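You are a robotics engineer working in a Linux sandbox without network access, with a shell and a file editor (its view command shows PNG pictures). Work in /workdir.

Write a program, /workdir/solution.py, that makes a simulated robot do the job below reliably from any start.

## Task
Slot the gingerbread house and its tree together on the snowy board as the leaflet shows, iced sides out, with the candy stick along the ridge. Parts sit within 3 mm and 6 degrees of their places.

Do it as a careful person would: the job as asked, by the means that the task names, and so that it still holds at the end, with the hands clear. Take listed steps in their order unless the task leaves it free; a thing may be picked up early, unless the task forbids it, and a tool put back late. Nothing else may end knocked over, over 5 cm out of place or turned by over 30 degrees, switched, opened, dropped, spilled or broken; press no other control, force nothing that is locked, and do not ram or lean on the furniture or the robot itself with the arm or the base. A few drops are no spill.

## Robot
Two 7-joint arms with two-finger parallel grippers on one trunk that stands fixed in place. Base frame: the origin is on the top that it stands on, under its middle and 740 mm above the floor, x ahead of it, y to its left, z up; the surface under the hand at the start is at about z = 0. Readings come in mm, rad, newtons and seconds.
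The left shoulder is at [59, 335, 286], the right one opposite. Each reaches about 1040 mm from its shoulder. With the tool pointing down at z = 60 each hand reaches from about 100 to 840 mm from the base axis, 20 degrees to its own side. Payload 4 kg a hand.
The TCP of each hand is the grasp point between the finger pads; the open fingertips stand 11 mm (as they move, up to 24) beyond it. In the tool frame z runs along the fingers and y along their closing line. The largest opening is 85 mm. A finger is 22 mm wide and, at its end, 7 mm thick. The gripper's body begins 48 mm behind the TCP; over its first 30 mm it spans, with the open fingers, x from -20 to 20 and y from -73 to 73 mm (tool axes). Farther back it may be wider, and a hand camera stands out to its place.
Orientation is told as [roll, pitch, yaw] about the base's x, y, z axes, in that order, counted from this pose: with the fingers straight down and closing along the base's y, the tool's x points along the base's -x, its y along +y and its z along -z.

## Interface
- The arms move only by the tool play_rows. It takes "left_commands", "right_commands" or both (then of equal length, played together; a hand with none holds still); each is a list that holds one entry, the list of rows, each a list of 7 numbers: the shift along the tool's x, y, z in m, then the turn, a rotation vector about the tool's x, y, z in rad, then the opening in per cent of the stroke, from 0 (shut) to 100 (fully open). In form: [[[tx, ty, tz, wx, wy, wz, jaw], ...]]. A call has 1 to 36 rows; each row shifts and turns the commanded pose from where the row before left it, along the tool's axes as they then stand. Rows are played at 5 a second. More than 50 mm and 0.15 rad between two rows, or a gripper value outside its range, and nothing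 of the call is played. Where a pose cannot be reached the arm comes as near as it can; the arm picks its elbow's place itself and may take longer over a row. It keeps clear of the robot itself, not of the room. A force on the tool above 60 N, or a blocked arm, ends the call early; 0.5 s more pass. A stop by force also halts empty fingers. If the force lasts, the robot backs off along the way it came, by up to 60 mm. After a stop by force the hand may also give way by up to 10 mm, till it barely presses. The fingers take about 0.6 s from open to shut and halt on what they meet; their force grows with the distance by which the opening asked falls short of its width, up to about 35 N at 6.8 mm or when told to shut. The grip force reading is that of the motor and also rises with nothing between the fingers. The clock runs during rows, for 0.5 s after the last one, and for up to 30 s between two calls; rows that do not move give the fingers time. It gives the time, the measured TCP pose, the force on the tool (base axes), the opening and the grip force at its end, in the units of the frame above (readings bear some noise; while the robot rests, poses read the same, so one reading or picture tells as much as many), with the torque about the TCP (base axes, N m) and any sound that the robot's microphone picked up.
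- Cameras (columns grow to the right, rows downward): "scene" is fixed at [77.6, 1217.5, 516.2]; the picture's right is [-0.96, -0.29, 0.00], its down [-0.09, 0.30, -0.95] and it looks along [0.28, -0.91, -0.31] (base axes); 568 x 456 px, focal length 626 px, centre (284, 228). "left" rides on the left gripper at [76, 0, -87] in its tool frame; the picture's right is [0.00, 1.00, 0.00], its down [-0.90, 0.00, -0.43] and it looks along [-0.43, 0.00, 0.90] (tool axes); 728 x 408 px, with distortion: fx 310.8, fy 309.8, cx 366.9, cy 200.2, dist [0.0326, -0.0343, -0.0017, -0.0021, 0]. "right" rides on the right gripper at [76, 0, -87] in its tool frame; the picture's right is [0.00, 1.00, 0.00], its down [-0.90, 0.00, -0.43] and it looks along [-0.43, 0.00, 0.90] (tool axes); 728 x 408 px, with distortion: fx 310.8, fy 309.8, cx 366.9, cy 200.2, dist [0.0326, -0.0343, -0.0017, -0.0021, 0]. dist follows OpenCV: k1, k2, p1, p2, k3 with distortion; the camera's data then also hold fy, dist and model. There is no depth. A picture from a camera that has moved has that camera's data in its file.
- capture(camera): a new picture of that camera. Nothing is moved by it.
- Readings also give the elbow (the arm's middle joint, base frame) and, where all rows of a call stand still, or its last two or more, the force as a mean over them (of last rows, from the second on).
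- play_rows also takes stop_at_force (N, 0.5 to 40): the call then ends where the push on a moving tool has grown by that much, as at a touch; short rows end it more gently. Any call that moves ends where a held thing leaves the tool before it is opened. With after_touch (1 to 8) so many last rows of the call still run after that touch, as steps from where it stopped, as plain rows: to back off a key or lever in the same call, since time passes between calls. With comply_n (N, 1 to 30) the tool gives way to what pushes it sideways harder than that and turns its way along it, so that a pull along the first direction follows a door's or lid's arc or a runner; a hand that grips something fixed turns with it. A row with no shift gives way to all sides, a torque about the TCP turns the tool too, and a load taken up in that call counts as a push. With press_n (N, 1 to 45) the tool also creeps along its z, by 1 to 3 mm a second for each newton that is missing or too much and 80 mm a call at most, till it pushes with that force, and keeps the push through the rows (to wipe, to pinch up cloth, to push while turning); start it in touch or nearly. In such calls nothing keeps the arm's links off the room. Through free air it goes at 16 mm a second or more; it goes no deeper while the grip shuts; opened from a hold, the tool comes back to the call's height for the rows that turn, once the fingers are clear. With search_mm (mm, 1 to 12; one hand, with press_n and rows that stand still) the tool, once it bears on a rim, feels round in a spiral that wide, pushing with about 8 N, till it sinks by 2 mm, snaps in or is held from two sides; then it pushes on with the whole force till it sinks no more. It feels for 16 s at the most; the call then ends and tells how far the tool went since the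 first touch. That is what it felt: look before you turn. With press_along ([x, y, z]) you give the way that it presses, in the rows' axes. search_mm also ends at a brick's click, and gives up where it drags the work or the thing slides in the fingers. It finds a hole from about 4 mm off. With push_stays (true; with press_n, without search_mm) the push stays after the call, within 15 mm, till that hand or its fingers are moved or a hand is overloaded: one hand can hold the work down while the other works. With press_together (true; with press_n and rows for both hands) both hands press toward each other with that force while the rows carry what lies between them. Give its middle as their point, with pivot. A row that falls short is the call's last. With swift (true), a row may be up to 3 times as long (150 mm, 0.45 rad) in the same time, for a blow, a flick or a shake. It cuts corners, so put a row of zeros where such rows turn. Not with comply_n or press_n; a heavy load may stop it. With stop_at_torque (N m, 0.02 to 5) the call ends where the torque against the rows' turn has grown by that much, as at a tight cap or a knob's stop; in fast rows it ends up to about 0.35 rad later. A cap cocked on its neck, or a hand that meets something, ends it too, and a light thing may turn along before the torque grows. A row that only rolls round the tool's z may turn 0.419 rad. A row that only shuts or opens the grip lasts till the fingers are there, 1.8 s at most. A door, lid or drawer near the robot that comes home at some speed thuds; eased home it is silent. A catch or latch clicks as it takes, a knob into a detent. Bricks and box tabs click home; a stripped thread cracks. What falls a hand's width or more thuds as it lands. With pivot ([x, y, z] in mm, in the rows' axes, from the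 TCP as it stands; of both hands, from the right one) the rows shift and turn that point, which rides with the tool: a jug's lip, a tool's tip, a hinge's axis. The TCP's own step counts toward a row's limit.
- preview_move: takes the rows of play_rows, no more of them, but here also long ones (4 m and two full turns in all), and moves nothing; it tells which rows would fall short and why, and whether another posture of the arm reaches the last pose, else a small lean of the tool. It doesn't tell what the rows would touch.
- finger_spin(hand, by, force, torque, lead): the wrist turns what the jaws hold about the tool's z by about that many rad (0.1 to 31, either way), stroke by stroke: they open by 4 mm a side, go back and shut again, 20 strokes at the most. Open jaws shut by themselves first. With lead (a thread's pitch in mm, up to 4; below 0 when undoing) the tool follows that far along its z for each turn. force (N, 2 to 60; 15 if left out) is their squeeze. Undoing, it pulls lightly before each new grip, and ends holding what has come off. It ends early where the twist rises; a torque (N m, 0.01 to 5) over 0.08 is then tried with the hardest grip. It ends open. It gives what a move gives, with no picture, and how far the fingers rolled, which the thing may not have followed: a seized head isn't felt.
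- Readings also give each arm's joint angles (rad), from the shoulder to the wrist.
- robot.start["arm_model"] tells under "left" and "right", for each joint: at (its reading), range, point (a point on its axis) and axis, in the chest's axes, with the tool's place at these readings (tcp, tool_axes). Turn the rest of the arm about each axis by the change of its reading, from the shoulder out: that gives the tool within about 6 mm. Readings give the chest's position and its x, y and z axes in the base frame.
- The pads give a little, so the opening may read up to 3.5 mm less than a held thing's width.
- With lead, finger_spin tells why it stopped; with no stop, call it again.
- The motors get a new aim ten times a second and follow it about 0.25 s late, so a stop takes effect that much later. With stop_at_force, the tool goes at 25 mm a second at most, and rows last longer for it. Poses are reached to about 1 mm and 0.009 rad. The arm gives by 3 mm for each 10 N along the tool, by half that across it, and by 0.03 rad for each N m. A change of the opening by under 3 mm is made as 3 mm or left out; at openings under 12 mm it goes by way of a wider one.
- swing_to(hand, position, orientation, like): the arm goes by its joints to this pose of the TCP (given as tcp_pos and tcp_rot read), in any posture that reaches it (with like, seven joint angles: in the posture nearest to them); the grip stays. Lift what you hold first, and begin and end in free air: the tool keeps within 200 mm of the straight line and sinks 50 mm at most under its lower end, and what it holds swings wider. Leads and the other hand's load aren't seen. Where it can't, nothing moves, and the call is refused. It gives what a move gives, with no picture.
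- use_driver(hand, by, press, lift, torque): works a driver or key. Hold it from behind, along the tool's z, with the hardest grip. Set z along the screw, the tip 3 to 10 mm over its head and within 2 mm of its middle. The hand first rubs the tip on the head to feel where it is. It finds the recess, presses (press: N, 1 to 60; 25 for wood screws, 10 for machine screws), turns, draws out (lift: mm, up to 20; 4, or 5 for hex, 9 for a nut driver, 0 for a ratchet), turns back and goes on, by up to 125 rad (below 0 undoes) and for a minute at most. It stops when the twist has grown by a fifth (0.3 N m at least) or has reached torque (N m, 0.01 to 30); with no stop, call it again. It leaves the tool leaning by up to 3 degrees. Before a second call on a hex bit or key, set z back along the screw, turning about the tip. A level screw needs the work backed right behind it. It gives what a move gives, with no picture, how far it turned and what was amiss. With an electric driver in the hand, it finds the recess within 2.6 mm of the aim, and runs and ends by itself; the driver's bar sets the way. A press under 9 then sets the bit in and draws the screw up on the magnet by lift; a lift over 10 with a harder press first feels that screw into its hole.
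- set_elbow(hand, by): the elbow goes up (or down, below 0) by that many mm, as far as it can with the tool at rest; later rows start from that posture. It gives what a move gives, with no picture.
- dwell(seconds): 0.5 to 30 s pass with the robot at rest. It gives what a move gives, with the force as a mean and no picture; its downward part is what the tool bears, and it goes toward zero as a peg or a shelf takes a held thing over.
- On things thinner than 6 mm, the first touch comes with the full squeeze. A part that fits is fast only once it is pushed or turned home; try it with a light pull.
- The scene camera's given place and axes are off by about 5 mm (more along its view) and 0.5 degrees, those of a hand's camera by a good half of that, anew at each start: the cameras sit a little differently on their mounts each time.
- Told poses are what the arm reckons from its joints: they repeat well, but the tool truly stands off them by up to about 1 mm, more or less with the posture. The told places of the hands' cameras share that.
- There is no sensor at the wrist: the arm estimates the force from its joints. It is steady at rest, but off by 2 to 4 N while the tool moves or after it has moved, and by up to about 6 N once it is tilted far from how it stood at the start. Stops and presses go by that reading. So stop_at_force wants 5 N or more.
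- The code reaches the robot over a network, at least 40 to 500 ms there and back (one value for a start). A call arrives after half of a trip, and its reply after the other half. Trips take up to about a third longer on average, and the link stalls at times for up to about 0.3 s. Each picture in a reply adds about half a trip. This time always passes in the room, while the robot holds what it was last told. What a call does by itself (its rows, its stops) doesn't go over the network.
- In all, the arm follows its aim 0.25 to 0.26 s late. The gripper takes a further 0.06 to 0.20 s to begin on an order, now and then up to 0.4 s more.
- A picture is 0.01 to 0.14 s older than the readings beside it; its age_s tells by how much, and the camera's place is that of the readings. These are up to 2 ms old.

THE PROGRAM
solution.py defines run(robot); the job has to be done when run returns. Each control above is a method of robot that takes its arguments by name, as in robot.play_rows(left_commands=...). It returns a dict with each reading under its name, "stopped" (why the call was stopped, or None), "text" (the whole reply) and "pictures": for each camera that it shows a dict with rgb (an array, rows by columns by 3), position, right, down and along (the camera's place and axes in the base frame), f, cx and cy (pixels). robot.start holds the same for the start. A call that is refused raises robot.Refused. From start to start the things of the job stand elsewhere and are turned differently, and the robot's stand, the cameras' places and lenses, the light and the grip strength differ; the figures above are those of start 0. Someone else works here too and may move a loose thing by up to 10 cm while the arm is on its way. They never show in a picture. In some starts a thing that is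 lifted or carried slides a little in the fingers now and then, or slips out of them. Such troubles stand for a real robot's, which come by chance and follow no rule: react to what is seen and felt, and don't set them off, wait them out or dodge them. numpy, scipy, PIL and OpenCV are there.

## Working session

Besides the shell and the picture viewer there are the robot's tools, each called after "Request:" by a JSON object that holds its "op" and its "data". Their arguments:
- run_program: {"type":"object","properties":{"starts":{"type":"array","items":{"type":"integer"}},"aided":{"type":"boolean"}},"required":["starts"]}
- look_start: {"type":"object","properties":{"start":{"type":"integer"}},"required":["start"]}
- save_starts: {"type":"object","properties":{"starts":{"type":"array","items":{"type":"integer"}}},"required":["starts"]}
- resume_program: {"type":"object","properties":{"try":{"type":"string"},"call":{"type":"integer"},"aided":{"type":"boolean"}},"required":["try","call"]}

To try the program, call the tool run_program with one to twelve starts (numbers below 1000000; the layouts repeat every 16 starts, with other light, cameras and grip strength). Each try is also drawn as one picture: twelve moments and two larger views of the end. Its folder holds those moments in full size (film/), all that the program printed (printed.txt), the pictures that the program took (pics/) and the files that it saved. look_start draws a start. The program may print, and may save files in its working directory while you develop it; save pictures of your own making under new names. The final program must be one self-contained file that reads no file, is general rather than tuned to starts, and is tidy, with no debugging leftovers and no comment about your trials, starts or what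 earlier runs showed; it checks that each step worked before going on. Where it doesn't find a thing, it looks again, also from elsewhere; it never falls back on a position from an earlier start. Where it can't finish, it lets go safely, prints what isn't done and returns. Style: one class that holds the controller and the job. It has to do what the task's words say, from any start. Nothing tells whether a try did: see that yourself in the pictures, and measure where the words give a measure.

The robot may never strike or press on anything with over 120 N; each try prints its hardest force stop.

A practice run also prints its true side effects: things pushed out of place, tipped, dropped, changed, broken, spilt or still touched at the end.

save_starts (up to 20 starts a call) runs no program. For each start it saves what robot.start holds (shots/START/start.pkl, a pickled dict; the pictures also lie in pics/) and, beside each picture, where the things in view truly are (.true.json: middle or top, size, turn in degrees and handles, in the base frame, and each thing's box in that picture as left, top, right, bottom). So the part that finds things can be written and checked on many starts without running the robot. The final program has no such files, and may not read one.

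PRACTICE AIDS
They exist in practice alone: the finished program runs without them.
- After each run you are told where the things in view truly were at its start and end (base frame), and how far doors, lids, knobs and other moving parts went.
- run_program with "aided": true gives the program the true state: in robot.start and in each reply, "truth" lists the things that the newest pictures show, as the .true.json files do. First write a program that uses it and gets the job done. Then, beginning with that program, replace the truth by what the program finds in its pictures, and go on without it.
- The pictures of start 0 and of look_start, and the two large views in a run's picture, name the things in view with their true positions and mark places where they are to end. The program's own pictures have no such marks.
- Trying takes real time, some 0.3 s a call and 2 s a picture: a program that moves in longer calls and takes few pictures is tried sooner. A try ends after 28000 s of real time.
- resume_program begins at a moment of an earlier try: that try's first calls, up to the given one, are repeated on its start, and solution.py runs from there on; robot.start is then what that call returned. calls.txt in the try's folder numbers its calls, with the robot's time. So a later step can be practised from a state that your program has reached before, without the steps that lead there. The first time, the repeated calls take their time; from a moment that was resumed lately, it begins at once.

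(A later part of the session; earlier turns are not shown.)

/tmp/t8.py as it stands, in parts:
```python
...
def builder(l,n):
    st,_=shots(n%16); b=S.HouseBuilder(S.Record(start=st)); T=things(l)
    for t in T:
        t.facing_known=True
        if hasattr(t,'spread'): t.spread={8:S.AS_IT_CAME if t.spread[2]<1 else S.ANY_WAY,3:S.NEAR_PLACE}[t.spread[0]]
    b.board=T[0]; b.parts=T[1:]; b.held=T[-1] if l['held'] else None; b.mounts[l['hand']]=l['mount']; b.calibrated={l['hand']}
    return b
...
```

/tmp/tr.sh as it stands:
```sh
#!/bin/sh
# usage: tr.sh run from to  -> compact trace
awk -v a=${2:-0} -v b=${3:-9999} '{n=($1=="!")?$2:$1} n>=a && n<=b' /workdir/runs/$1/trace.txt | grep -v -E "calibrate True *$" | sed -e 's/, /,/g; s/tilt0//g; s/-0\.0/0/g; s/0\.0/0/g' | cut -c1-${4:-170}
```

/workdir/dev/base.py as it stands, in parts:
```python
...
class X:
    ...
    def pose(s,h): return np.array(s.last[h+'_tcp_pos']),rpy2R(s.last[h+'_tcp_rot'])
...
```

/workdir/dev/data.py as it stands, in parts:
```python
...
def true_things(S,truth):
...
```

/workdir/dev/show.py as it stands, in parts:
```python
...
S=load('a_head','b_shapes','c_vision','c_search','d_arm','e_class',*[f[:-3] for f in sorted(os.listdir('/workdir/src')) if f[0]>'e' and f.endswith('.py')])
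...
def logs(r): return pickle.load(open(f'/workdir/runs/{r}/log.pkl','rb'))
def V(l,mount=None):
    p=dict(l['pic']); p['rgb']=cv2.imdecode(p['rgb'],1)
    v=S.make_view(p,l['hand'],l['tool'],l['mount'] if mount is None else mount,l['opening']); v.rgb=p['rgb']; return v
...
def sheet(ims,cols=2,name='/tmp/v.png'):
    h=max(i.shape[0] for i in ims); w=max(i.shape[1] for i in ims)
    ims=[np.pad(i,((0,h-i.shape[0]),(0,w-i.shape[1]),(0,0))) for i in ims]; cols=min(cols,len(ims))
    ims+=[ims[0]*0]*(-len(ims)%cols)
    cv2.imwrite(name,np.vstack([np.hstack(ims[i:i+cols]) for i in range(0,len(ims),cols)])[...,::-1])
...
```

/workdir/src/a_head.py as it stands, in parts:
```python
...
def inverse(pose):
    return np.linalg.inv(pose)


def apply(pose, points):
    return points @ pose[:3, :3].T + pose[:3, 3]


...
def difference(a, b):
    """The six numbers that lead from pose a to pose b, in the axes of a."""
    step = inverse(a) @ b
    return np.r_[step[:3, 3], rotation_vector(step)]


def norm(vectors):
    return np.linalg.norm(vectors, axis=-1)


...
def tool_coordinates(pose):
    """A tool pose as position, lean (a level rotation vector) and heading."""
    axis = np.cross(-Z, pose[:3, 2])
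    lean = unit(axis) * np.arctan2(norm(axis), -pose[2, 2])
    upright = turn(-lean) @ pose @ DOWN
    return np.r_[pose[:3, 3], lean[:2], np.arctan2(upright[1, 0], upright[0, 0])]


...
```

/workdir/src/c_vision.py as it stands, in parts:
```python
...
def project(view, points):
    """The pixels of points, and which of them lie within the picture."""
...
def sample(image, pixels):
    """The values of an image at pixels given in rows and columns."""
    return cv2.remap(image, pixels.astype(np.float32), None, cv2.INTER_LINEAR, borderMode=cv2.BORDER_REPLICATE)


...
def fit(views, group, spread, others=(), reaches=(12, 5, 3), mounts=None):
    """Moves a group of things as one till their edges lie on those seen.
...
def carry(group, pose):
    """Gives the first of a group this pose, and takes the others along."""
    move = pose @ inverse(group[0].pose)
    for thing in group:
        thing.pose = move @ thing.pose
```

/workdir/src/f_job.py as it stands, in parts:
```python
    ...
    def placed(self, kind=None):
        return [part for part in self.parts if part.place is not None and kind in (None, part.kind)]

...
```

```bash
cd /workdir; python3 dev/show.py 014_start24 191 194 197 200 -m; cp /tmp/v.png /tmp/v1.png; python3 dev/show.py 014_start24 269 282 -m
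```

```text
(no output)
```

View /tmp/v1.png

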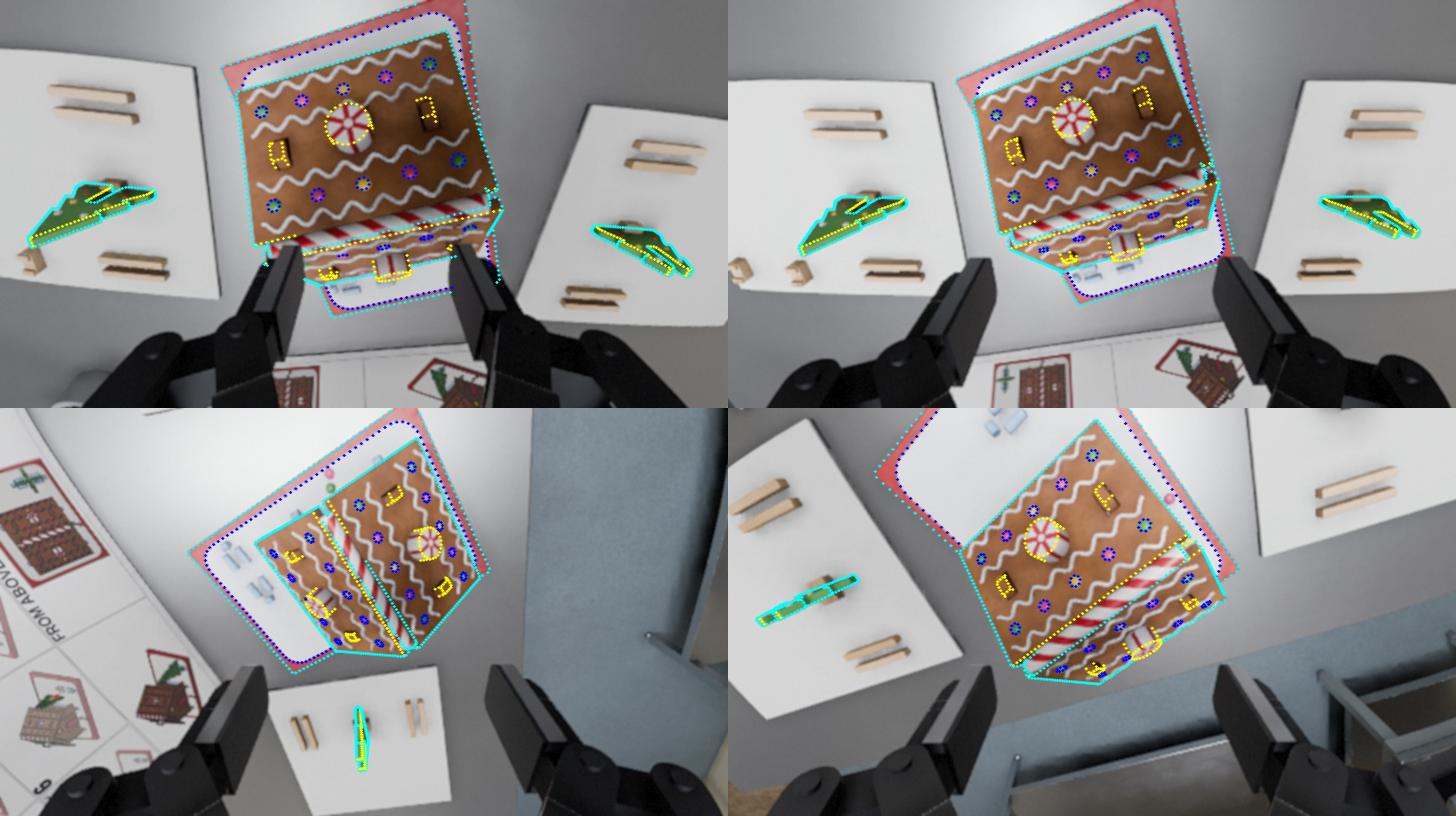

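View /tmp/v.png

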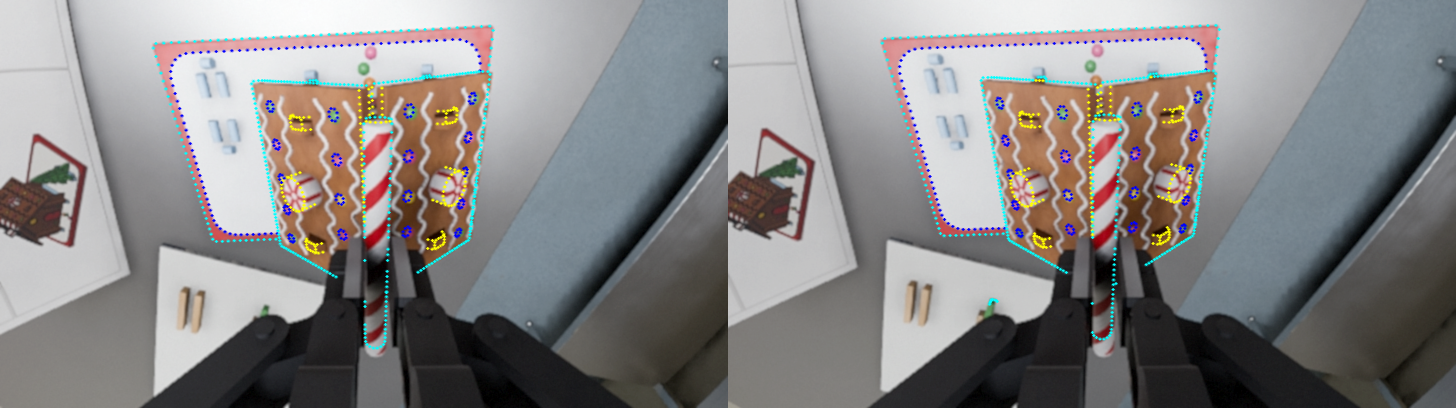

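```bash
cd /workdir; cat /tmp/t8.py; /tmp/tr.sh 014_start29 120 999 200 | cut -c1-190 | head -50
```

```text
import sys; sys.path.insert(0,'/workdir/dev')
from show import *
import time
def builder(l,n):
    st,_=shots(n%16); b=S.HouseBuilder(S.Record(start=st)); T=things(l)
    for t in T:
        t.facing_known=True
        if hasattr(t,'spread'): t.spread={8:S.AS_IT_CAME if t.spread[2]<1 else S.ANY_WAY,3:S.NEAR_PLACE}[t.spread[0]]
    b.board=T[0]; b.parts=T[1:]; b.held=T[-1] if l['held'] else None; b.mounts[l['hand']]=l['mount']; b.calibrated={l['hand']}
    return b
if __name__=='__main__':
  for n in map(int,sys.argv[1:]):
    L=logs(f'012_start{n}'); out=[]
    for l in L:
        if l['held'] and 100<l['call']<210:
            b=builder(l,n); v=[V(l)]; p0=b.board.pose; t0=time.time(); ok=b.follow_board(v); d=S.difference(p0,b.board.pose)
            s=f"{l['call']}{l['tag'][0]}:{b.board.support:.2f}/{S.norm(d[:2]):.1f}" if ok else f"{l['call']}{l['tag'][0]}:FAIL"
            if l['tag']=='check':
                P=sorted(b.placed(),key=lambda p:S.norm(S.middle_of(p)[:2]-l['tool'][:2,3]))
                s+=' '+''.join('+-'[not b.sits(v,p)]+p.kind[0] for p in P[:3])
            out.append(s)
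    print(n,' | '.join(out),round(time.time()-t0,2))
121 185.0 squeeze True 21.6 2.0N
125 190.8 look_at_load  roof s0.82 err[-0.5,0.2,0.5] tilt40 moved[-0.6,-0.1,0,0.8,0.6,0.1] o21.6
128 193.7 look_at_load  roof s0.80 err[-1.0,0,0.5] tilt40 moved[-0.7,-0.1,-0.1,0.8,0.9,0.1] o21.6
128 193.7 bring True board s1.00 err[0,0.7,0]  corr[0.6,-0.7,0.5,0.5,0,-0.6]
131 198.4 look_at_load  roof s0.80 err[-0.4,0.2,1.1] tilt40 moved[-0.7,-0.6,1.0,0.8,1.4,-0.1] o21.6
131 198.4 slot_in True off[0.3,-0.4,-0.1,1.4,0.7,-0.5] f[-0.8,-0.6,2.7]
136 208.1 check True roof s0.84 err[-0.3,-0.3,1.5] tilt40 place 0 off[0.9,-0.1,0.8,0.1,0.2,-0.4]
136 208.1 next_plan  roof left place 1 cost 27 grip [-2.3,-3.9,34.7,24.1,-13.9,-119.4]
146 228.0 calibrate True left [76.1,1.8,-79.9] board s0.99 err[-2.2,0.2,0] 
152 235.9 close_in True roof s0.90 err[-0.2,-0.5,0] 
155 242.1 squeeze True 21.2 2.1N
160 258.6 look_at_load  roof s0.92 err[-1.5,-0.5,0.5] tilt40 moved[-0.1,0.2,0.1,0.3,-1.4,-0.3] o21.2
163 261.4 look_at_load  roof s0.91 err[-1.1,-0.7,1.1] tilt39 moved[0,0.2,0.4,-0.4,-1.2,-0.1] o21.2
163 261.4 bring True board s0.59 err[-3.7,-2.6,0]  corr[0.3,0.4,-0.2,-0.9,0,-1.1]
   ! 164 264.1 stopped in row 8 (left hand): the force on the tool changed by as much as was asked; the commanded pose now lies on the row's line,as far along as the tool got []
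166 265.3 look_at_load  roof s0.83 err[-2.1,-0.9,0.5] tilt38 moved[-0.1,-0.1,-0.2,-0.7,-1.4,-0.3] o21.2
166 265.3 slot_in False off[0.2,0.7,9.8,-1.0,-0.2,-1.1] f[0.7,-1.5,0.1]
179 287.3 look_at_load  roof s0.90 err[-1.8,-0.9,0.9] tilt38 moved[-0.2,-0.2,0.1,-1.0,-1.0,-0.3] o21.2
182 290 look_at_load  roof s0.86 err[-0.9,-0.9,1.3] tilt38 moved[0.3,-0.2,0.7,-2.1,-0.6,0.2] o21.2
182 290 bring True board s0.76 err[-3.9,-2.2,0]  corr[-1.1,0.4,1.0,-2.7,0,-3.3]
   ! 183 293.3 stopped in row 10 (left hand): the force on the tool changed by as much as was asked; the commanded pose now lies on the row's line,as far along as the tool got []
185 294.5 look_at_load  roof s0.90 err[-1.2,-1.0,0.6] tilt37 moved[-0.3,-1.0,0.4,-4.3,1.2,0.8] o21.2
185 294.5 slot_in False off[-2.0,0.5,7.5,-6.7,2.7,-3.1] f[2.7,-2.2,1.8]
198 315.9 look_at_load  roof s0.92 err[-0.9,-0.8,-0.2] tilt37 moved[-0.3,-0.8,-0.9,-3.5,0.8,1.0] o21.2
201 318.6 look_at_load  roof s0.79 err[-2.0,-0.8,0.1] tilt37 moved[-0.2,-0.8,-0.8,-3.2,0.3,0.8] o21.2
201 318.6 bring True board s0.68 err[-3.2,-1.4,0]  corr[-1.4,0.6,1.2,-2.8,0,-3.4]
204 323.1 look_at_load  roof s0.88 err[-1.4,-0.6,1.4] tilt40 moved[0.4,-1.0,0.1,-4.4,-1.6,1.3] o21.6
204 323.1 slot_in True off[-1.1,0.2,3.3,-7.0,-0.3,-3.1] f[3.0,-0.7,3.6]
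218 342.5 take_stock True board s0.94 err[-2.2,0.7,0] ; tall tree s0.83 err[-0.8,-1.4,0] ; short tree s0.82 err[-3.5,-2.8,0] ; roof s0.88 err[-0.3,-0.6,1.5] tilt41; roof s0.84 err[-1.0,0.2,-
218 342.5 check False roof s0.88 err[-0.3,-0.6,1.5] tilt41 place None off[-1.4,-0.2,5.9,-8.4,0,-2.8]
227 355.1 take_stock True board s0.81 err[-2.2,0.8,0] ; tall tree s0.83 err[-0.4,-1.2,0] ; short tree s0.82 err[-3.3,-2.7,0] ; roof s0.88 err[-0.3,-0.6,1.7] tilt41; roof s0.84 err[-0.5,0.8,-
227 355.1 next_plan  roof left place 0 cost 3 grip [0,0,32.3,0,0,-59.7]
   ! 231 366.7 None ['left hand out of reach,approached as far as the arm can: row 17 (row 17: joint 6 at its end (1 is at the shoulder); short by 33.0 mm and 052 rad)']
   ! 232 367.8 None ['left hand out of reach,approached as far as the arm can: row 1 (row 1: joint 6 at its end (1 is at the shoulder); short by 32.0 mm and 07 rad)']
237 372.7 close_in True roof s0.73 err[-1.5,-0.3,-1.0] tilt40
239 378.3 squeeze True 21.2 2.9N
243 382.1 look_at_load  roof s0.87 err[-0.7,-0.2,-0.3] tilt40 moved[0.1,0,0.4,-0.6,-0.2,-0.7] o21.2
246 385.0 look_at_load  roof s0.85 err[-1.2,0.5,-0.7] tilt40 moved[0.2,0.1,0.5,-0.7,-0.2,-0.7] o21.2
246 385.0 bring True board s0.97 err[-0.9,1.0,0]  corr[-1.7,-1.5,-1.4,1.7,0,-2.1]
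249 389.5 look_at_load  roof s0.83 err[-0.9,0.2,0.3] tilt39 moved[0.4,-0.3,2.1,-1.4,-0.6,1.9] o21.6
249 389.5 slot_in True off[-1.9,-2.4,-1.0,0.3,-0.7,0.6] f[-1.5,-0.8,0.8]
263 407.8 take_stock False board s0.69 err[1.7,-0.3,0] ; tall tree s0.83 err[-1.3,-1.2,0] ; short tree s0.82 err[-3.3,-2.7,0] ; roof s0.88 err[-1.1,-0.7,1.6] tilt41; candy s0.60 err[0.3,-0.6
263 407.8 check False roof s0.83 err[10.1,-1.9,10.3] tilt40 place 0 off[0,0,0,0,0,0]
272 422.4 take_stock False board s0.60 err[2.0,-0.4,0] ; tall tree s0.83 err[-0.9,-0.9,0] ; short tree s0.82 err[-3.4,-2.5,0] ; roof s0.88 err[-0.7,-0.8,1.2] tilt41; candy s0.60 err[0.4,-1.8
283 452.0 take_stock False board s0.62 err[1.7,-0.5,0] ; tall tree s0.83 err[-0.7,0.1,0] ; short tree s0.82 err[-3.4,-3.9,-0.1] ; roof s0.88 err[-0.6,1.9,-1.7] tilt41; candy s0.60 err[1.0,0,
287 457.8 take_stock False board s0.62 err[2.4,-0.7,0] ; tall tree s0.83 err[-0.5,-0.1,0] ; roof s0.88 err[-1.1,2.1,-1.5] tilt41; candy s0.60 err[1.1,0.3,0] tilt90; roof s0.65 err[-4.3,-0.4,
291 465.6 take_stock False board s0.62 err[2.8,-0.7,0] ; tall tree s0.83 err[-0.3,0.3,0] ; roof s0.88 err[0.2,0.8,2.0] tilt41; candy s0.60 err[0.9,0.3,0] tilt90; roof s0.65 err[-4.5,-0.8,13.
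295 477.9 take_stock False board s0.65 err[2.0,-0.6,0] ; tall tree s0.83 err[-0.3,0.2,0] ; roof s0.88 err[0.2,1.2,0.8] tilt41; candy s0.60 err[0.3,-0.4,0] tilt90; roof s0.65 err[-6.4,-0.5,12
299 493.2 take_stock False board s0.67 err[1.8,-0.5,0] ; tall tree s0.83 err[0,-0.1,0] ; roof s0.88 err[0.5,0.5,1.8] tilt41; candy s0.60 err[0.3,-0.4,0] tilt90; roof s0.65 err[-4.2,-0.9,13.4
299 493.2 next_plan  None
```

```bash
cd /workdir; python3 dev/show.py 014_start29 140 143 146 160 163 166 -m
```

```text
(no output)
```

View /tmp/v.png

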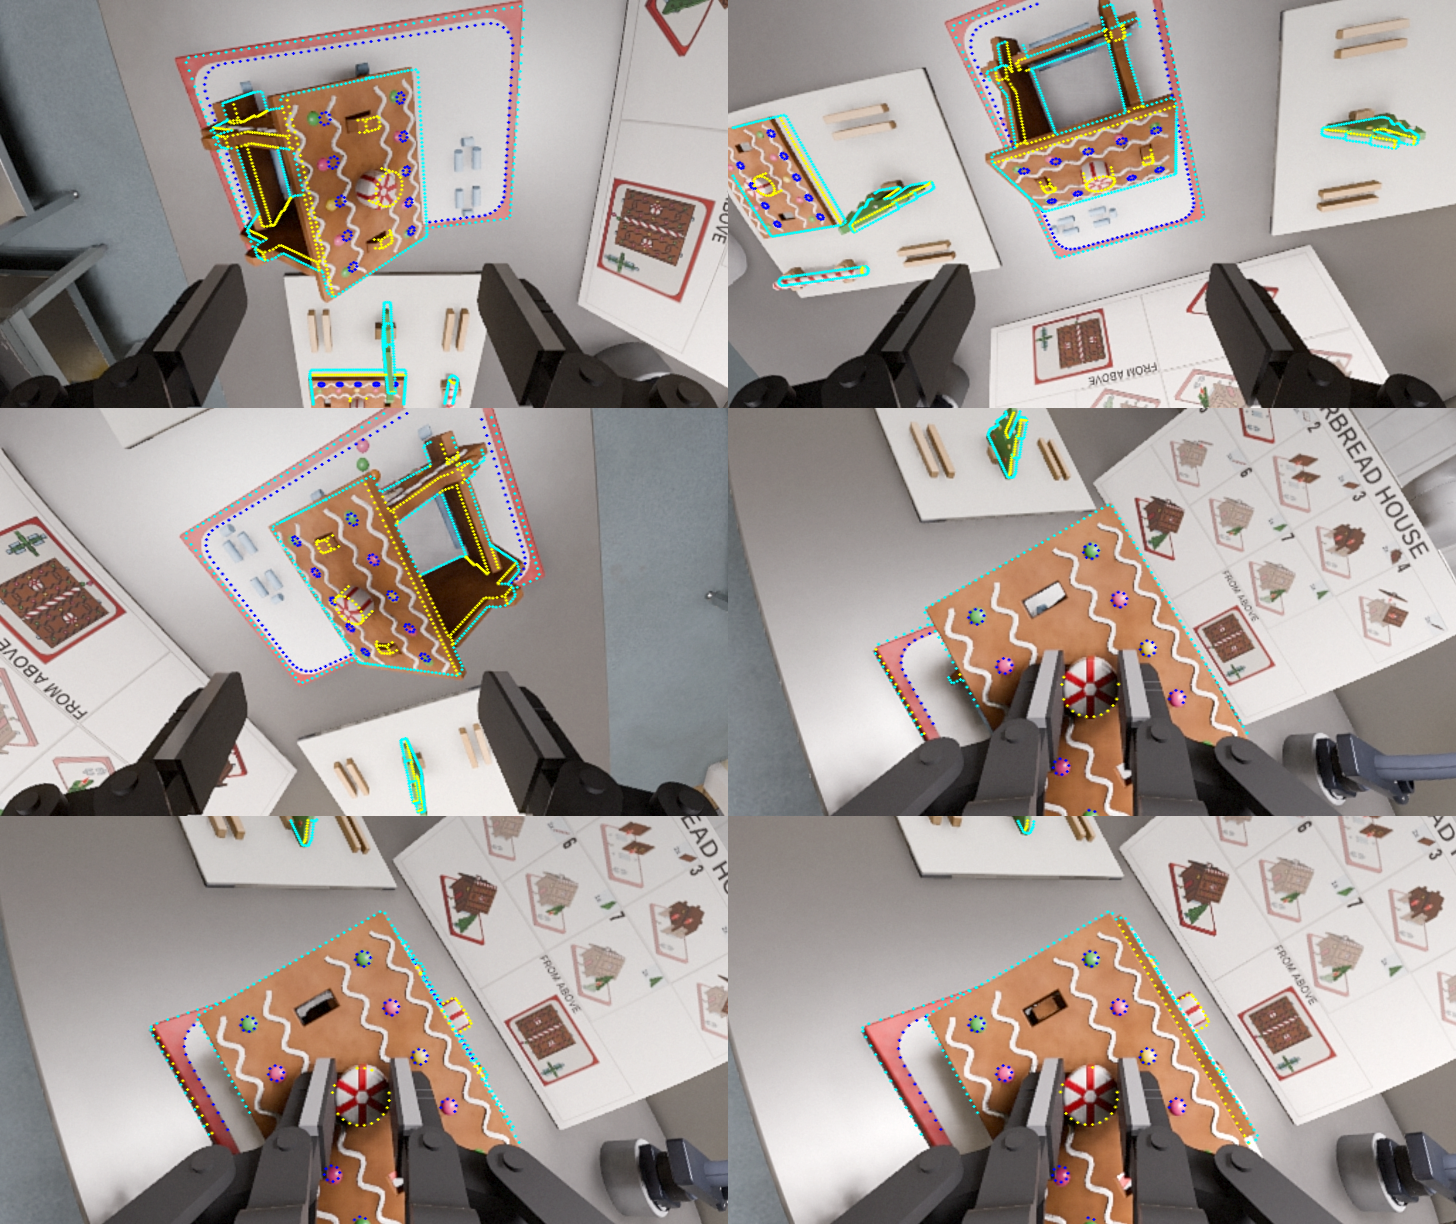

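```bash
cd /workdir; cat dev/data.py; cat runs/014_start28/printed.txt | head -5; python3 - <<'EOF'
import sys; sys.path.insert(0,'/workdir/dev')
from show import *
L=logs('014_start28')
for t in L[-1]['truth'][:4]: print(t)
EOF
```

```text
import sys,pickle,json,numpy as np,cv2,importlib.util,time
sys.path.insert(0,'/workdir/dev')
from geo import rect,save,tile,proj
def load(*parts):
    import types
    m=types.ModuleType('S'); exec(compile(''.join(open(f'/workdir/src/{p}.py').read() for p in parts),'S','exec'),m.__dict__); return m
NAMES={'snowy cake board':'board','gingerbread side wall':'wall','gingerbread gable':'gable','gingerbread roof':'roof','short biscuit tree':'short tree','tall biscuit tree':'tall tree','candy stick':'candy'}
def true_things(S,truth):
    out=[]
    for t in truth:
        k=NAMES.get(t['name'])
        if not k: continue
        c=np.array(t['centre']); yaw=t['yaw']*S.DEG
        if k=='candy': P=S.shift(*c)@S.turn(S.Z*(yaw+np.pi/2))
        elif k=='board': P=S.shift(c[0],c[1],0)@S.turn(S.Z*yaw)
        elif k=='roof': P=S.shift(*c)@S.turn(S.Z*yaw)@S.turn(S.Y*t['tilt']*S.DEG)@S.shift(z=-10)
        else: P=S.shift(*c)@S.turn(S.Z*yaw)@S.shift(z=-t['size'][2]/2)
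        out.append(S.Record(kind=k,pose=P,t=t))
    return out
def log(name): return pickle.load(open(f'/workdir/runs/{name}/log.pkl','rb'))
def shots(n):
    st=pickle.load(open(f'/workdir/shots/{n}/start.pkl','rb')); seen={}
    for c in ['scene','left','right']:
        for t in json.load(open(f'/workdir/shots/{n}/pics/000_{c}.true.json'))['things']: seen[(t['name'],tuple(t['centre']))]=t
    return st,list(seen.values())
The house and its tree are built.
{'name': 'snowy cake board', 'centre': [486.0, 23.0, 11.0], 'size': [260.0, 180.0, 22.0], 'yaw': 31.0, 'tilt': 0, 'foot_top_z': [0.0, 22.0]}
{'name': 'gingerbread side wall', 'centre': [417.0, -19.0, 44.0], 'size': [116.0, 7.0, 60.0], 'yaw': -59.0, 'tilt': 0, 'foot_top_z': [14.0, 74.0]}
{'name': 'gingerbread gable', 'centre': [475.0, -30.0, 68.0], 'size': [126.0, 7.0, 109.0], 'yaw': 31.0, 'tilt': 0, 'foot_top_z': [14.0, 122.0]}
{'name': 'gingerbread roof', 'centre': [418.0, -18.0, 99.0], 'size': [92.0, 124.0, 20.0], 'yaw': 31.0, 'tilt': 40, 'foot_top_z': [62.0, 137.0]}
```

```bash
cd /workdir; cat > /tmp/t10.py <<'EOF'
import sys; sys.path.insert(0,'/workdir/dev'); sys.path.insert(0,'/tmp')
from show import *
from t8 import builder
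# single views: group support at reference pose, board alone, for tight priors
for r in sys.argv[1:]:
    L=logs(r); ref=[l for l in L if l['tag']=='close_in'][0]['things'][0]['pose']; out=[]
    for l in L:
        if l['tag'] in('put','check','bring','slot_in') or l['held']:
            if l['tag']=='look_round' or l['call']>270: continue
            b=builder(l,int(r.split('start')[1])); v=[V(l)]; load=[b.held]*bool(b.held)
            s=f"{l['call']}{(l['held'] or {'kind':'-'})['kind'][0]}"
            for alone in (0,1):
                g=[S.Record(**vars(t)) for t in [b.board]+b.placed()]; S.carry(g,ref)
                sp=[.25,.25,.01,1e-4,1e-4,.0005]
                if alone: S.fit(v,g[:1],sp,g[1:]+load,(5,3))
                else: S.fit(v,g,sp,load,(5,3))
                d=S.difference(ref,g[0].pose); s+=f" {g[0].shown}/{g[0].support:.2f}({d[0]:.1f},{d[1]:.1f},{d[5]*57:.1f})"
            out.append(s)
    print(r); print('\n'.join(' | '.join(out[i:i+3]) for i in range(0,len(out),3)))
EOF
python3 /tmp/t10.py 014_start24 014_start29
```

```text
014_start24
30w 241/1.00(0.3,0.9,0.0) 241/1.00(0.3,0.9,0.0) | 33w 197/1.00(0.0,1.0,-0.0) 197/1.00(0.0,1.0,-0.0) | 36w 169/0.99(0.3,1.3,-0.0) 169/0.99(0.3,1.3,-0.0)
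41- 425/0.92(0.8,0.4,-0.0) 235/0.90(0.4,0.3,-0.0) | 53w 436/0.95(0.0,-0.4,0.0) 251/0.98(0.2,-0.4,-0.0) | 56w 353/0.71(-0.2,-0.7,0.0) 171/0.91(0.8,-0.6,-0.0)
59w 344/0.63(-0.4,-1.0,0.1) 168/0.89(0.9,-0.9,-0.0) | 64- 562/0.89(-0.1,-0.2,-0.0) 219/0.95(-0.0,-0.1,-0.0) | 76g 460/0.91(0.1,0.1,-0.0) 176/0.99(0.0,0.0,-0.0)
79g 422/0.90(0.0,-0.1,-0.0) 149/0.99(-0.0,-0.1,-0.0) | 82g 331/0.78(-0.6,0.2,-0.0) 112/0.90(-0.0,0.2,-0.0) | 87- 566/0.89(0.1,-0.5,-0.0) 242/0.97(0.2,-0.4,-0.0)
99g 527/0.89(-0.1,0.6,-0.0) 240/0.93(-0.2,0.3,-0.0) | 102g 464/0.83(0.6,0.6,-0.0) 174/0.95(0.3,0.3,-0.0) | 105g 357/0.64(0.8,0.5,-0.0) 134/0.87(0.7,0.1,-0.0)
110- 590/0.79(0.1,-0.4,0.0) 216/0.96(0.2,-0.1,0.0) | 125r 353/0.91(0.8,0.9,0.0) 184/1.00(0.7,0.7,0.0) | 128r 232/0.98(0.9,1.0,0.0) 169/1.00(0.9,0.9,0.0)
131r 214/0.95(0.8,0.9,0.0) 134/0.99(0.8,0.9,0.0) | 136- 504/0.70(0.2,-0.6,0.0) 199/0.99(0.2,-0.4,-0.0) | 148r 213/0.89(-0.0,0.5,-0.0) 34/0.94(0.0,0.2,-0.0)
151r 160/0.82(-0.4,0.7,-0.0) 20/1.00(0.0,0.3,-0.0) | 154r 85/0.32(0.1,0.9,-0.0) 1/0.00(0.0,0.0,-0.0) | 159- 520/0.63(0.6,-0.2,0.0) 146/1.00(0.6,-0.0,-0.0)
180c 528/0.70(0.4,0.0,0.0) 188/0.93(0.6,0.2,0.0) | 183c 469/0.71(0.4,-0.1,0.0) 169/1.00(0.6,0.1,0.0) | 186c 462/0.70(0.4,-0.3,0.0) 169/1.00(0.5,-0.2,0.0)
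191- 478/0.74(0.6,0.3,-0.0) 161/0.93(0.4,0.3,-0.0) | 225c 492/0.74(0.2,0.4,-0.0) 170/1.00(0.2,0.1,-0.0) | 228c 469/0.70(0.1,0.4,-0.0) 171/1.00(0.1,0.1,0.0)
231c 452/0.71(0.3,0.8,-0.0) 168/1.00(0.3,0.5,0.0) | 236- 495/0.75(0.4,0.4,-0.0) 167/0.95(0.4,0.2,-0.0) | 269c 518/0.57(-0.2,0.3,-0.0) 177/0.97(0.2,0.0,-0.0)
014_start29
30w 233/1.00(-0.0,0.1,-0.0) 233/1.00(-0.0,0.1,-0.0) | 33w 186/0.99(-0.2,0.5,-0.0) 186/0.99(-0.2,0.5,-0.0) | 36w 164/0.76(-0.3,0.4,0.0) 164/0.76(-0.3,0.4,0.0)
41- 399/0.92(0.8,0.7,-0.0) 216/0.98(0.5,0.4,0.0) | 53w 437/0.90(0.3,-0.2,0.0) 251/0.99(0.2,-0.2,0.0) | 56w 349/0.88(0.6,-0.3,0.0) 169/0.99(0.6,-0.3,0.0)
59w 334/0.83(0.5,-0.3,0.0) 171/0.94(0.5,-0.3,0.0) | 64- 589/0.88(0.8,0.0,0.0) 255/0.95(0.6,0.1,0.0) | 76g 456/0.93(0.3,-0.2,0.0) 176/0.99(0.1,-0.1,0.0)
79g 419/0.88(0.1,-0.4,0.0) 148/0.97(-0.0,-0.4,0.0) | 82g 335/0.83(-0.2,-0.4,-0.0) 111/1.00(-0.0,-0.4,-0.0) | 87- 558/0.86(0.3,-0.5,-0.0) 240/0.97(0.1,-0.3,0.0)
101g 526/0.91(-0.2,0.4,-0.0) 239/0.96(-0.0,0.2,0.0) | 104g 472/0.85(-0.1,0.5,0.0) 181/0.90(0.1,0.2,0.0) | 107g 365/0.72(-0.0,0.9,0.0) 137/0.91(0.1,0.5,-0.0)
112- 583/0.90(0.4,0.0,-0.0) 216/0.95(0.3,0.0,0.0) | 125r 290/0.98(0.3,0.3,0.0) 180/1.00(0.3,0.3,0.0) | 128r 211/0.97(0.4,0.5,0.0) 148/1.00(0.4,0.5,0.0)
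131r 214/0.88(0.5,0.2,0.0) 123/0.93(0.5,0.2,0.0) | 136- 494/0.85(0.4,-0.6,0.0) 199/1.00(-0.1,-0.4,-0.0) | 160r 42/0.79(-0.6,-0.3,0.0) 37/0.84(-0.6,-0.2,0.0)
163r 107/0.57(-0.6,-0.2,0.0) 57/0.53(-0.6,-0.2,0.0) | 166r 96/0.57(-0.9,-0.2,0.0) 45/0.71(-0.8,-0.3,0.0) | 179r 41/0.66(-0.6,-0.2,0.0) 36/0.72(-0.6,-0.2,0.0)
182r 124/0.53(-0.9,-0.1,0.0) 68/0.52(-0.3,-0.3,0.0) | 185r 121/0.69(-0.8,-0.2,0.0) 51/0.73(-0.8,-0.3,0.0) | 198r 40/0.75(-0.5,-0.2,0.0) 35/0.86(-0.5,-0.2,0.0)
201r 115/0.65(-0.7,-0.1,0.0) 63/0.56(-0.6,-0.2,0.0) | 204r 136/0.72(-1.1,-0.5,0.0) 58/0.59(-0.3,-0.8,0.0) | 209- 526/0.33(-0.9,0.2,0.0) 141/0.76(-1.3,0.4,0.0)
243r 154/0.96(-0.6,0.6,0.0) 140/0.97(-0.6,0.6,0.0) | 246r 187/0.68(-0.5,0.7,0.0) 126/0.92(-0.5,0.7,0.0) | 249r 180/0.56(-0.4,0.4,0.0) 98/0.91(-0.4,0.4,0.0)
254- 553/0.40(-1.1,-0.3,0.0) 185/0.69(-1.2,0.4,0.0)
```

```bash
cd /workdir; cat > /tmp/t11.py <<'EOF'
import sys; sys.path.insert(0,'/workdir/dev'); sys.path.insert(0,'/tmp')
from show import *
from t8 import builder
r='014_start29'; L=logs(r); ref=[l for l in L if l['tag']=='close_in'][0]['things'][0]['pose']
C=[l for l in L if 137<l['call']<=146]; print([l['call'] for l in C],[S.tool_coordinates(l['tool']).round(1) for l in C])
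T=[l for l in L if l['hand']=='left' and l['call'] in(160,163,166,179,182,209,212,215,218,243,246)]
for name,sp,grp in [('wide',S.ON_TABLE,0),('tight',[.25,.25,.01,1e-4,1e-4,.0005],0),('tighter',[.1,.1,.01,1e-4,1e-4,.0005],0),('tightgrp',[.25,.25,.01,1e-4,1e-4,.0005],1),('widegrp',S.ON_TABLE,1)]:
    b=builder(C[0],29); v=[V(l) for l in C]; m=dict(b.mounts)
    g=[S.Record(**vars(t)) for t in [b.board]+b.placed()]; S.carry(g,ref)
    S.fit(v,g[:1],sp,g[1:],(12,8,5,3,3),m)
    if grp: S.fit(v,g,sp,[],(4,3,3),m)
    print(name,g[0].shown,round(g[0].support,2),S.difference(ref,g[0].pose)[[0,1,5]]*[1,1,57],S.difference(C[0]['mount'],m['left'])*[1,1,1,57,57,57],m['left'][:3,3])
    s=''
    for l in T:
        b=builder(l,29); vv=[V(l,m['left'])]; gg=[S.Record(**vars(t)) for t in [b.board]+b.placed()]; S.carry(gg,ref)
        S.fit(vv,gg[:1],[.25,.25,.01,1e-4,1e-4,.0005],gg[1:]+[b.held]*bool(b.held),(5,3)); d=S.difference(ref,gg[0].pose); s+=f" {gg[0].support:.2f}({d[0]:.1f},{d[1]:.1f})"
    print('   ',s)
EOF
python3 /tmp/t11.py; python3 dev/show.py 014_start29 209 212 215 218 -m
```

```text
[140, 143, 146] [array([451.3,  19.5, 193.8,   0. ,   0. ,   2.4]), array([451.3,  18.8, 238.5,  -0. ,  -0. ,  -2.5]), array([451.4,  19.1, 193.8,   0. ,  -0. ,  -1.1])]
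wide 607 0.99 [-1.84 -0.02  0.5 ] [ 2.21 -2.37  7.24 -0.16 -0.03 -0.05] [ 76.07   1.79 -79.89]
     0.84(-0.6,-0.2) 0.51(-0.6,-0.2) 0.71(-0.8,-0.3) 0.72(-0.6,-0.2) 0.54(-0.3,-0.3) 0.76(-1.3,0.4) 0.79(-1.3,0.5) 0.91(-1.0,0.4) 0.93(-1.3,0.2) 0.97(-0.6,0.6) 0.92(-0.5,0.7)
tight 607 0.99 [-1.62 -0.01  0.  ] [ 2.61 -2.66  7.21 -0.23 -0.19  0.41] [ 76.35   2.18 -79.8 ]
     0.68(-0.4,-0.1) 0.44(-0.6,0.0) 0.67(-0.7,-0.1) 0.67(-0.4,-0.0) 0.33(-0.3,-0.1) 0.84(-1.3,0.2) 0.82(-1.2,0.0) 0.94(-1.2,0.0) 0.97(-1.3,-0.3) 0.97(-0.5,-0.2) 0.97(-0.5,0.2)
tighter 609 0.92 [-0.87 -0.04  0.  ] [ 1.7  -4.51  7.13 -0.61 -0.04  0.45] [ 78.06   1.28 -79.08]
     0.65(-0.2,-0.1) 0.42(-0.3,0.2) 0.58(-0.2,0.0) 0.65(-0.3,-0.0) 0.27(-0.2,0.0) 0.83(-1.3,0.2) 0.82(-1.2,-0.0) 0.95(-0.9,-0.0) 0.96(-1.3,-0.2) 0.96(-0.3,-0.1) 0.96(-0.5,0.5)
tightgrp 1769 0.78 [-2.96 -0.15  0.  ] [ 3.18 -1.41  7.74  0.05 -0.37  0.39] [ 74.99   2.76 -79.85]
     0.69(-0.4,-0.1) 0.48(-0.5,-0.1) 0.68(-0.7,-0.2) 0.65(-0.3,-0.1) 0.34(-0.4,-0.1) 0.76(-1.6,0.1) 0.80(-1.6,-0.0) 0.93(-1.5,-0.3) 0.96(-1.1,-0.4) 0.97(-1.2,-0.5) 0.98(-1.0,-0.2)
widegrp 1768 0.78 [-3.41 -0.39  0.89] [ 2.84 -1.63  7.7   0.01 -0.23 -0.21] [ 75.21   2.42 -79.8 ]
     0.64(-0.6,-0.3) 0.39(-0.6,-0.2) 0.54(-0.7,-0.3) 0.53(-0.6,-0.2) 0.38(-0.3,-0.2) 0.47(-1.7,0.3) 0.55(-1.8,0.4) 0.91(-1.2,-0.1) 0.90(-0.9,0.2) 0.97(-1.4,0.4) 0.94(-1.1,0.5)
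```

View /tmp/v.png

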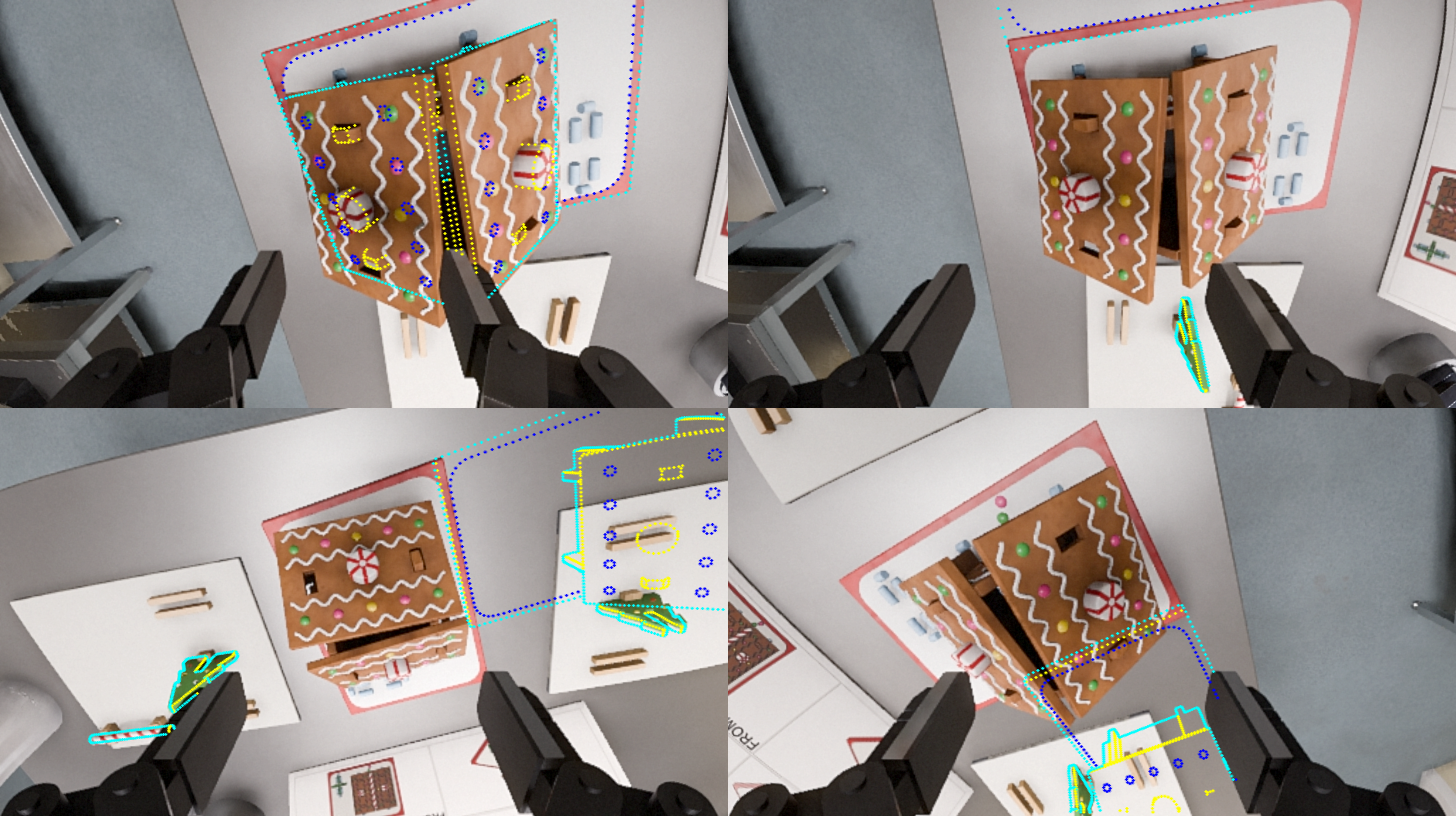

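```bash
cd /workdir; for r in runs/012* runs/014*; do echo == $r; grep -E "(close_in|check|look_at_load).* candy" $r/trace.txt | sed -e 's/, /,/g; s/tilt[0-9]*//; s/candy//;s/look_at_load/load/' | head -5 | cut -d' ' -f3- | cut -c1-90| tr '\n' '|'; echo; done
```

```text
== runs/012_start16

== runs/012_start17
close_in True  s0.58 err[-2.0,0.9,0.0] |load   s0.77 err[-1.3,0.8,-0.1]  moved[0.1,-0.4,-0.4,-0.0,-0.3,0.0] o9.6|load   s0.75 err[-1.3,0.5,-1.1]  moved[-0.4,-0.5,-1.3,-0.0,0.1,-0.1] o9.6|load   s0.76 err[-1.4,1.0,-1.8]  moved[-0.6,-0.5,-1.7,-0.0,0.2,-0.2] o9.6|check False  s0.52 err[-1.3,2.9,-1.8]  place 0 off[0.2,-0.1,-2.7,-0.0,-2.1,-1.4]|
== runs/012_start18
close_in True  s0.62 err[-0.5,0.3,0.0] |load   s0.86 err[-0.7,-0.2,0.3]  moved[0.0,-0.2,0.6,-0.0,0.2,-0.2] o9.6|load   s0.82 err[-1.0,-0.3,0.2]  moved[0.0,-0.3,0.6,-0.0,0.1,-0.2] o9.6|load   s0.87 err[-0.5,0.6,0.3]  moved[0.0,-0.2,0.5,-0.0,-0.0,-0.0] o9.6|check False  s0.95 err[3.4,1.1,-0.1]  place 0 off[3.3,-0.6,-1.1,-0.0,1.5,0.6]|
== runs/012_start19
close_in True  s0.69 err[-1.0,-0.2,0.0] |load   s0.78 err[-0.6,-0.2,-0.3]  moved[0.2,0.0,-0.1,0.0,-0.2,-0.1] o9.6|load   s0.77 err[-0.4,0.2,0.7]  moved[0.2,0.1,0.1,0.0,0.2,-0.2] o9.6|load   s0.89 err[-0.3,0.0,0.4]  moved[0.2,0.1,0.3,0.0,0.3,-0.2] o9.6|check True  s0.57 err[-3.0,0.3,0.7]  place 0 off[-2.8,-0.4,-0.2,-0.0,-0.4,-0.9]|
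== runs/012_start20
close_in True  s0.77 err[-0.8,-0.3,0.0] |load   s0.78 err[-0.2,-0.2,-0.2]  moved[0.1,-0.0,-0.5,-0.0,-0.3,-0.4] o9.7|load   s0.76 err[-1.1,-0.2,-2.8]  moved[-0.3,-0.1,-2.7,0.0,1.1,-0.2] o9.7|load   s0.76 err[-0.4,0.2,-1.1]  moved[0.1,0.2,-0.7,-0.0,-0.3,-0.8] o9.7|check True  s0.81 err[1.1,-0.4,2.0]  place 0 off[1.1,-0.0,1.1,-0.0,-1.1,-0.2]|
== runs/012_start21

== runs/012_start22

== runs/012_start23
close_in True  s0.74 err[1.2,0.5,-0.0] |load   s0.79 err[-0.4,1.0,-0.3]  moved[-0.2,0.0,-0.3,-0.0,-0.2,0.0] o9.7|load   s0.88 err[0.6,1.2,0.2]  moved[-0.2,-0.1,-0.2,-0.0,-0.0,0.1] o9.7|load   s0.83 err[-0.1,0.8,0.3]  moved[-0.1,-0.1,0.4,-0.0,0.1,0.2] o9.7|check True  s0.84 err[2.1,0.9,0.5]  place 0 off[2.1,-1.0,-0.5,0.0,1.3,-0.1]|
== runs/014_start24
close_in True  s0.57 err[-1.9,0.4,-0.0] |load   s0.66 err[-1.5,0.4,-0.2]  moved[0.0,0.3,-0.6,-0.0,-0.6,-0.3] o9.4|load   s0.75 err[-1.0,0.3,-0.9]  moved[0.0,0.3,-0.6,-0.0,-0.7,-0.4] o9.4|load   s0.73 err[-1.6,0.6,-0.4]  moved[0.0,0.3,-0.6,-0.0,-0.6,-0.4] o9.4|check False  s0.73 err[-0.0,-0.2,3.6]  place None off[-1.2,-1.6,2.7,0.0,0.2,-0.7]|
== runs/014_start28
close_in True  s0.67 err[1.0,-0.6,-0.0] |load   s0.73 err[1.2,-1.2,-0.4]  moved[0.3,-1.0,-0.5,-0.0,0.0,0.2] o9.6|load   s0.83 err[1.8,-0.9,-3.4]  moved[0.9,-1.2,-3.2,-0.0,-0.9,0.1] o9.6|load   s0.82 err[2.2,-1.1,-2.8]  moved[1.0,-1.2,-3.1,-0.0,-0.8,-0.1] o9.6|check True  s0.62 err[0.1,0.7,0.9]  place 0 off[1.0,0.4,0.0,-0.0,-0.1,-0.0]|
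== runs/014_start29
```

```bash
cd /workdir; cat > /tmp/t12.py <<'EOF'
import sys; sys.path.insert(0,'/workdir/dev')
from show import *
ims=[]
for r in sys.argv[1:]:
    L=logs(r); n=0
    for l in L:
        T=[t for t in true_things(S,l['truth']) if t.kind=='candy']
        if not T: continue
        P=T[0].pose; v=V(l) if S.norm(l['tool'][:3,3]-P[:3,3])<200 and l['tag'] in('close_in','check','put') and (l['tag']!='check' or P[2,3]>100) and (l['tag']!='close_in' or S.norm(l['tool'][:2,3]-P[:2,3])<30) else None
        if v is None or (l['held'] and l['held']['kind']!='candy'): continue
        eye=S.apply(S.inverse(P),v.pose[:3,3]); a=np.arctan2(eye[2],eye[1]); side=np.array([0,-np.sin(a),np.cos(a)])
        u,w=np.meshgrid(np.arange(-68,68,.2),np.arange(-9,9,.2))
        px,_=S.project(v,S.apply(P,u[...,None]*S.X+w[...,None]*side))
        im=S.sample(v.rgb,px).copy()
        for x in(-55,55): im[:12,int((x+68)*5)]=(0,0,255); im[-12:,int((x+68)*5)]=(0,0,255)
        cv2.putText(im,f"{r[-2:]} {l['call']} {l['tag'][:3]} {eye.round()}",(150,12),0,.4,(0,0,255),1); ims.append(im); n+=1
        if n>=6: break
sheet(ims)
EOF
python3 /tmp/t12.py 012_start17 012_start18 012_start19 014_start24
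```

```text
(no output)
```

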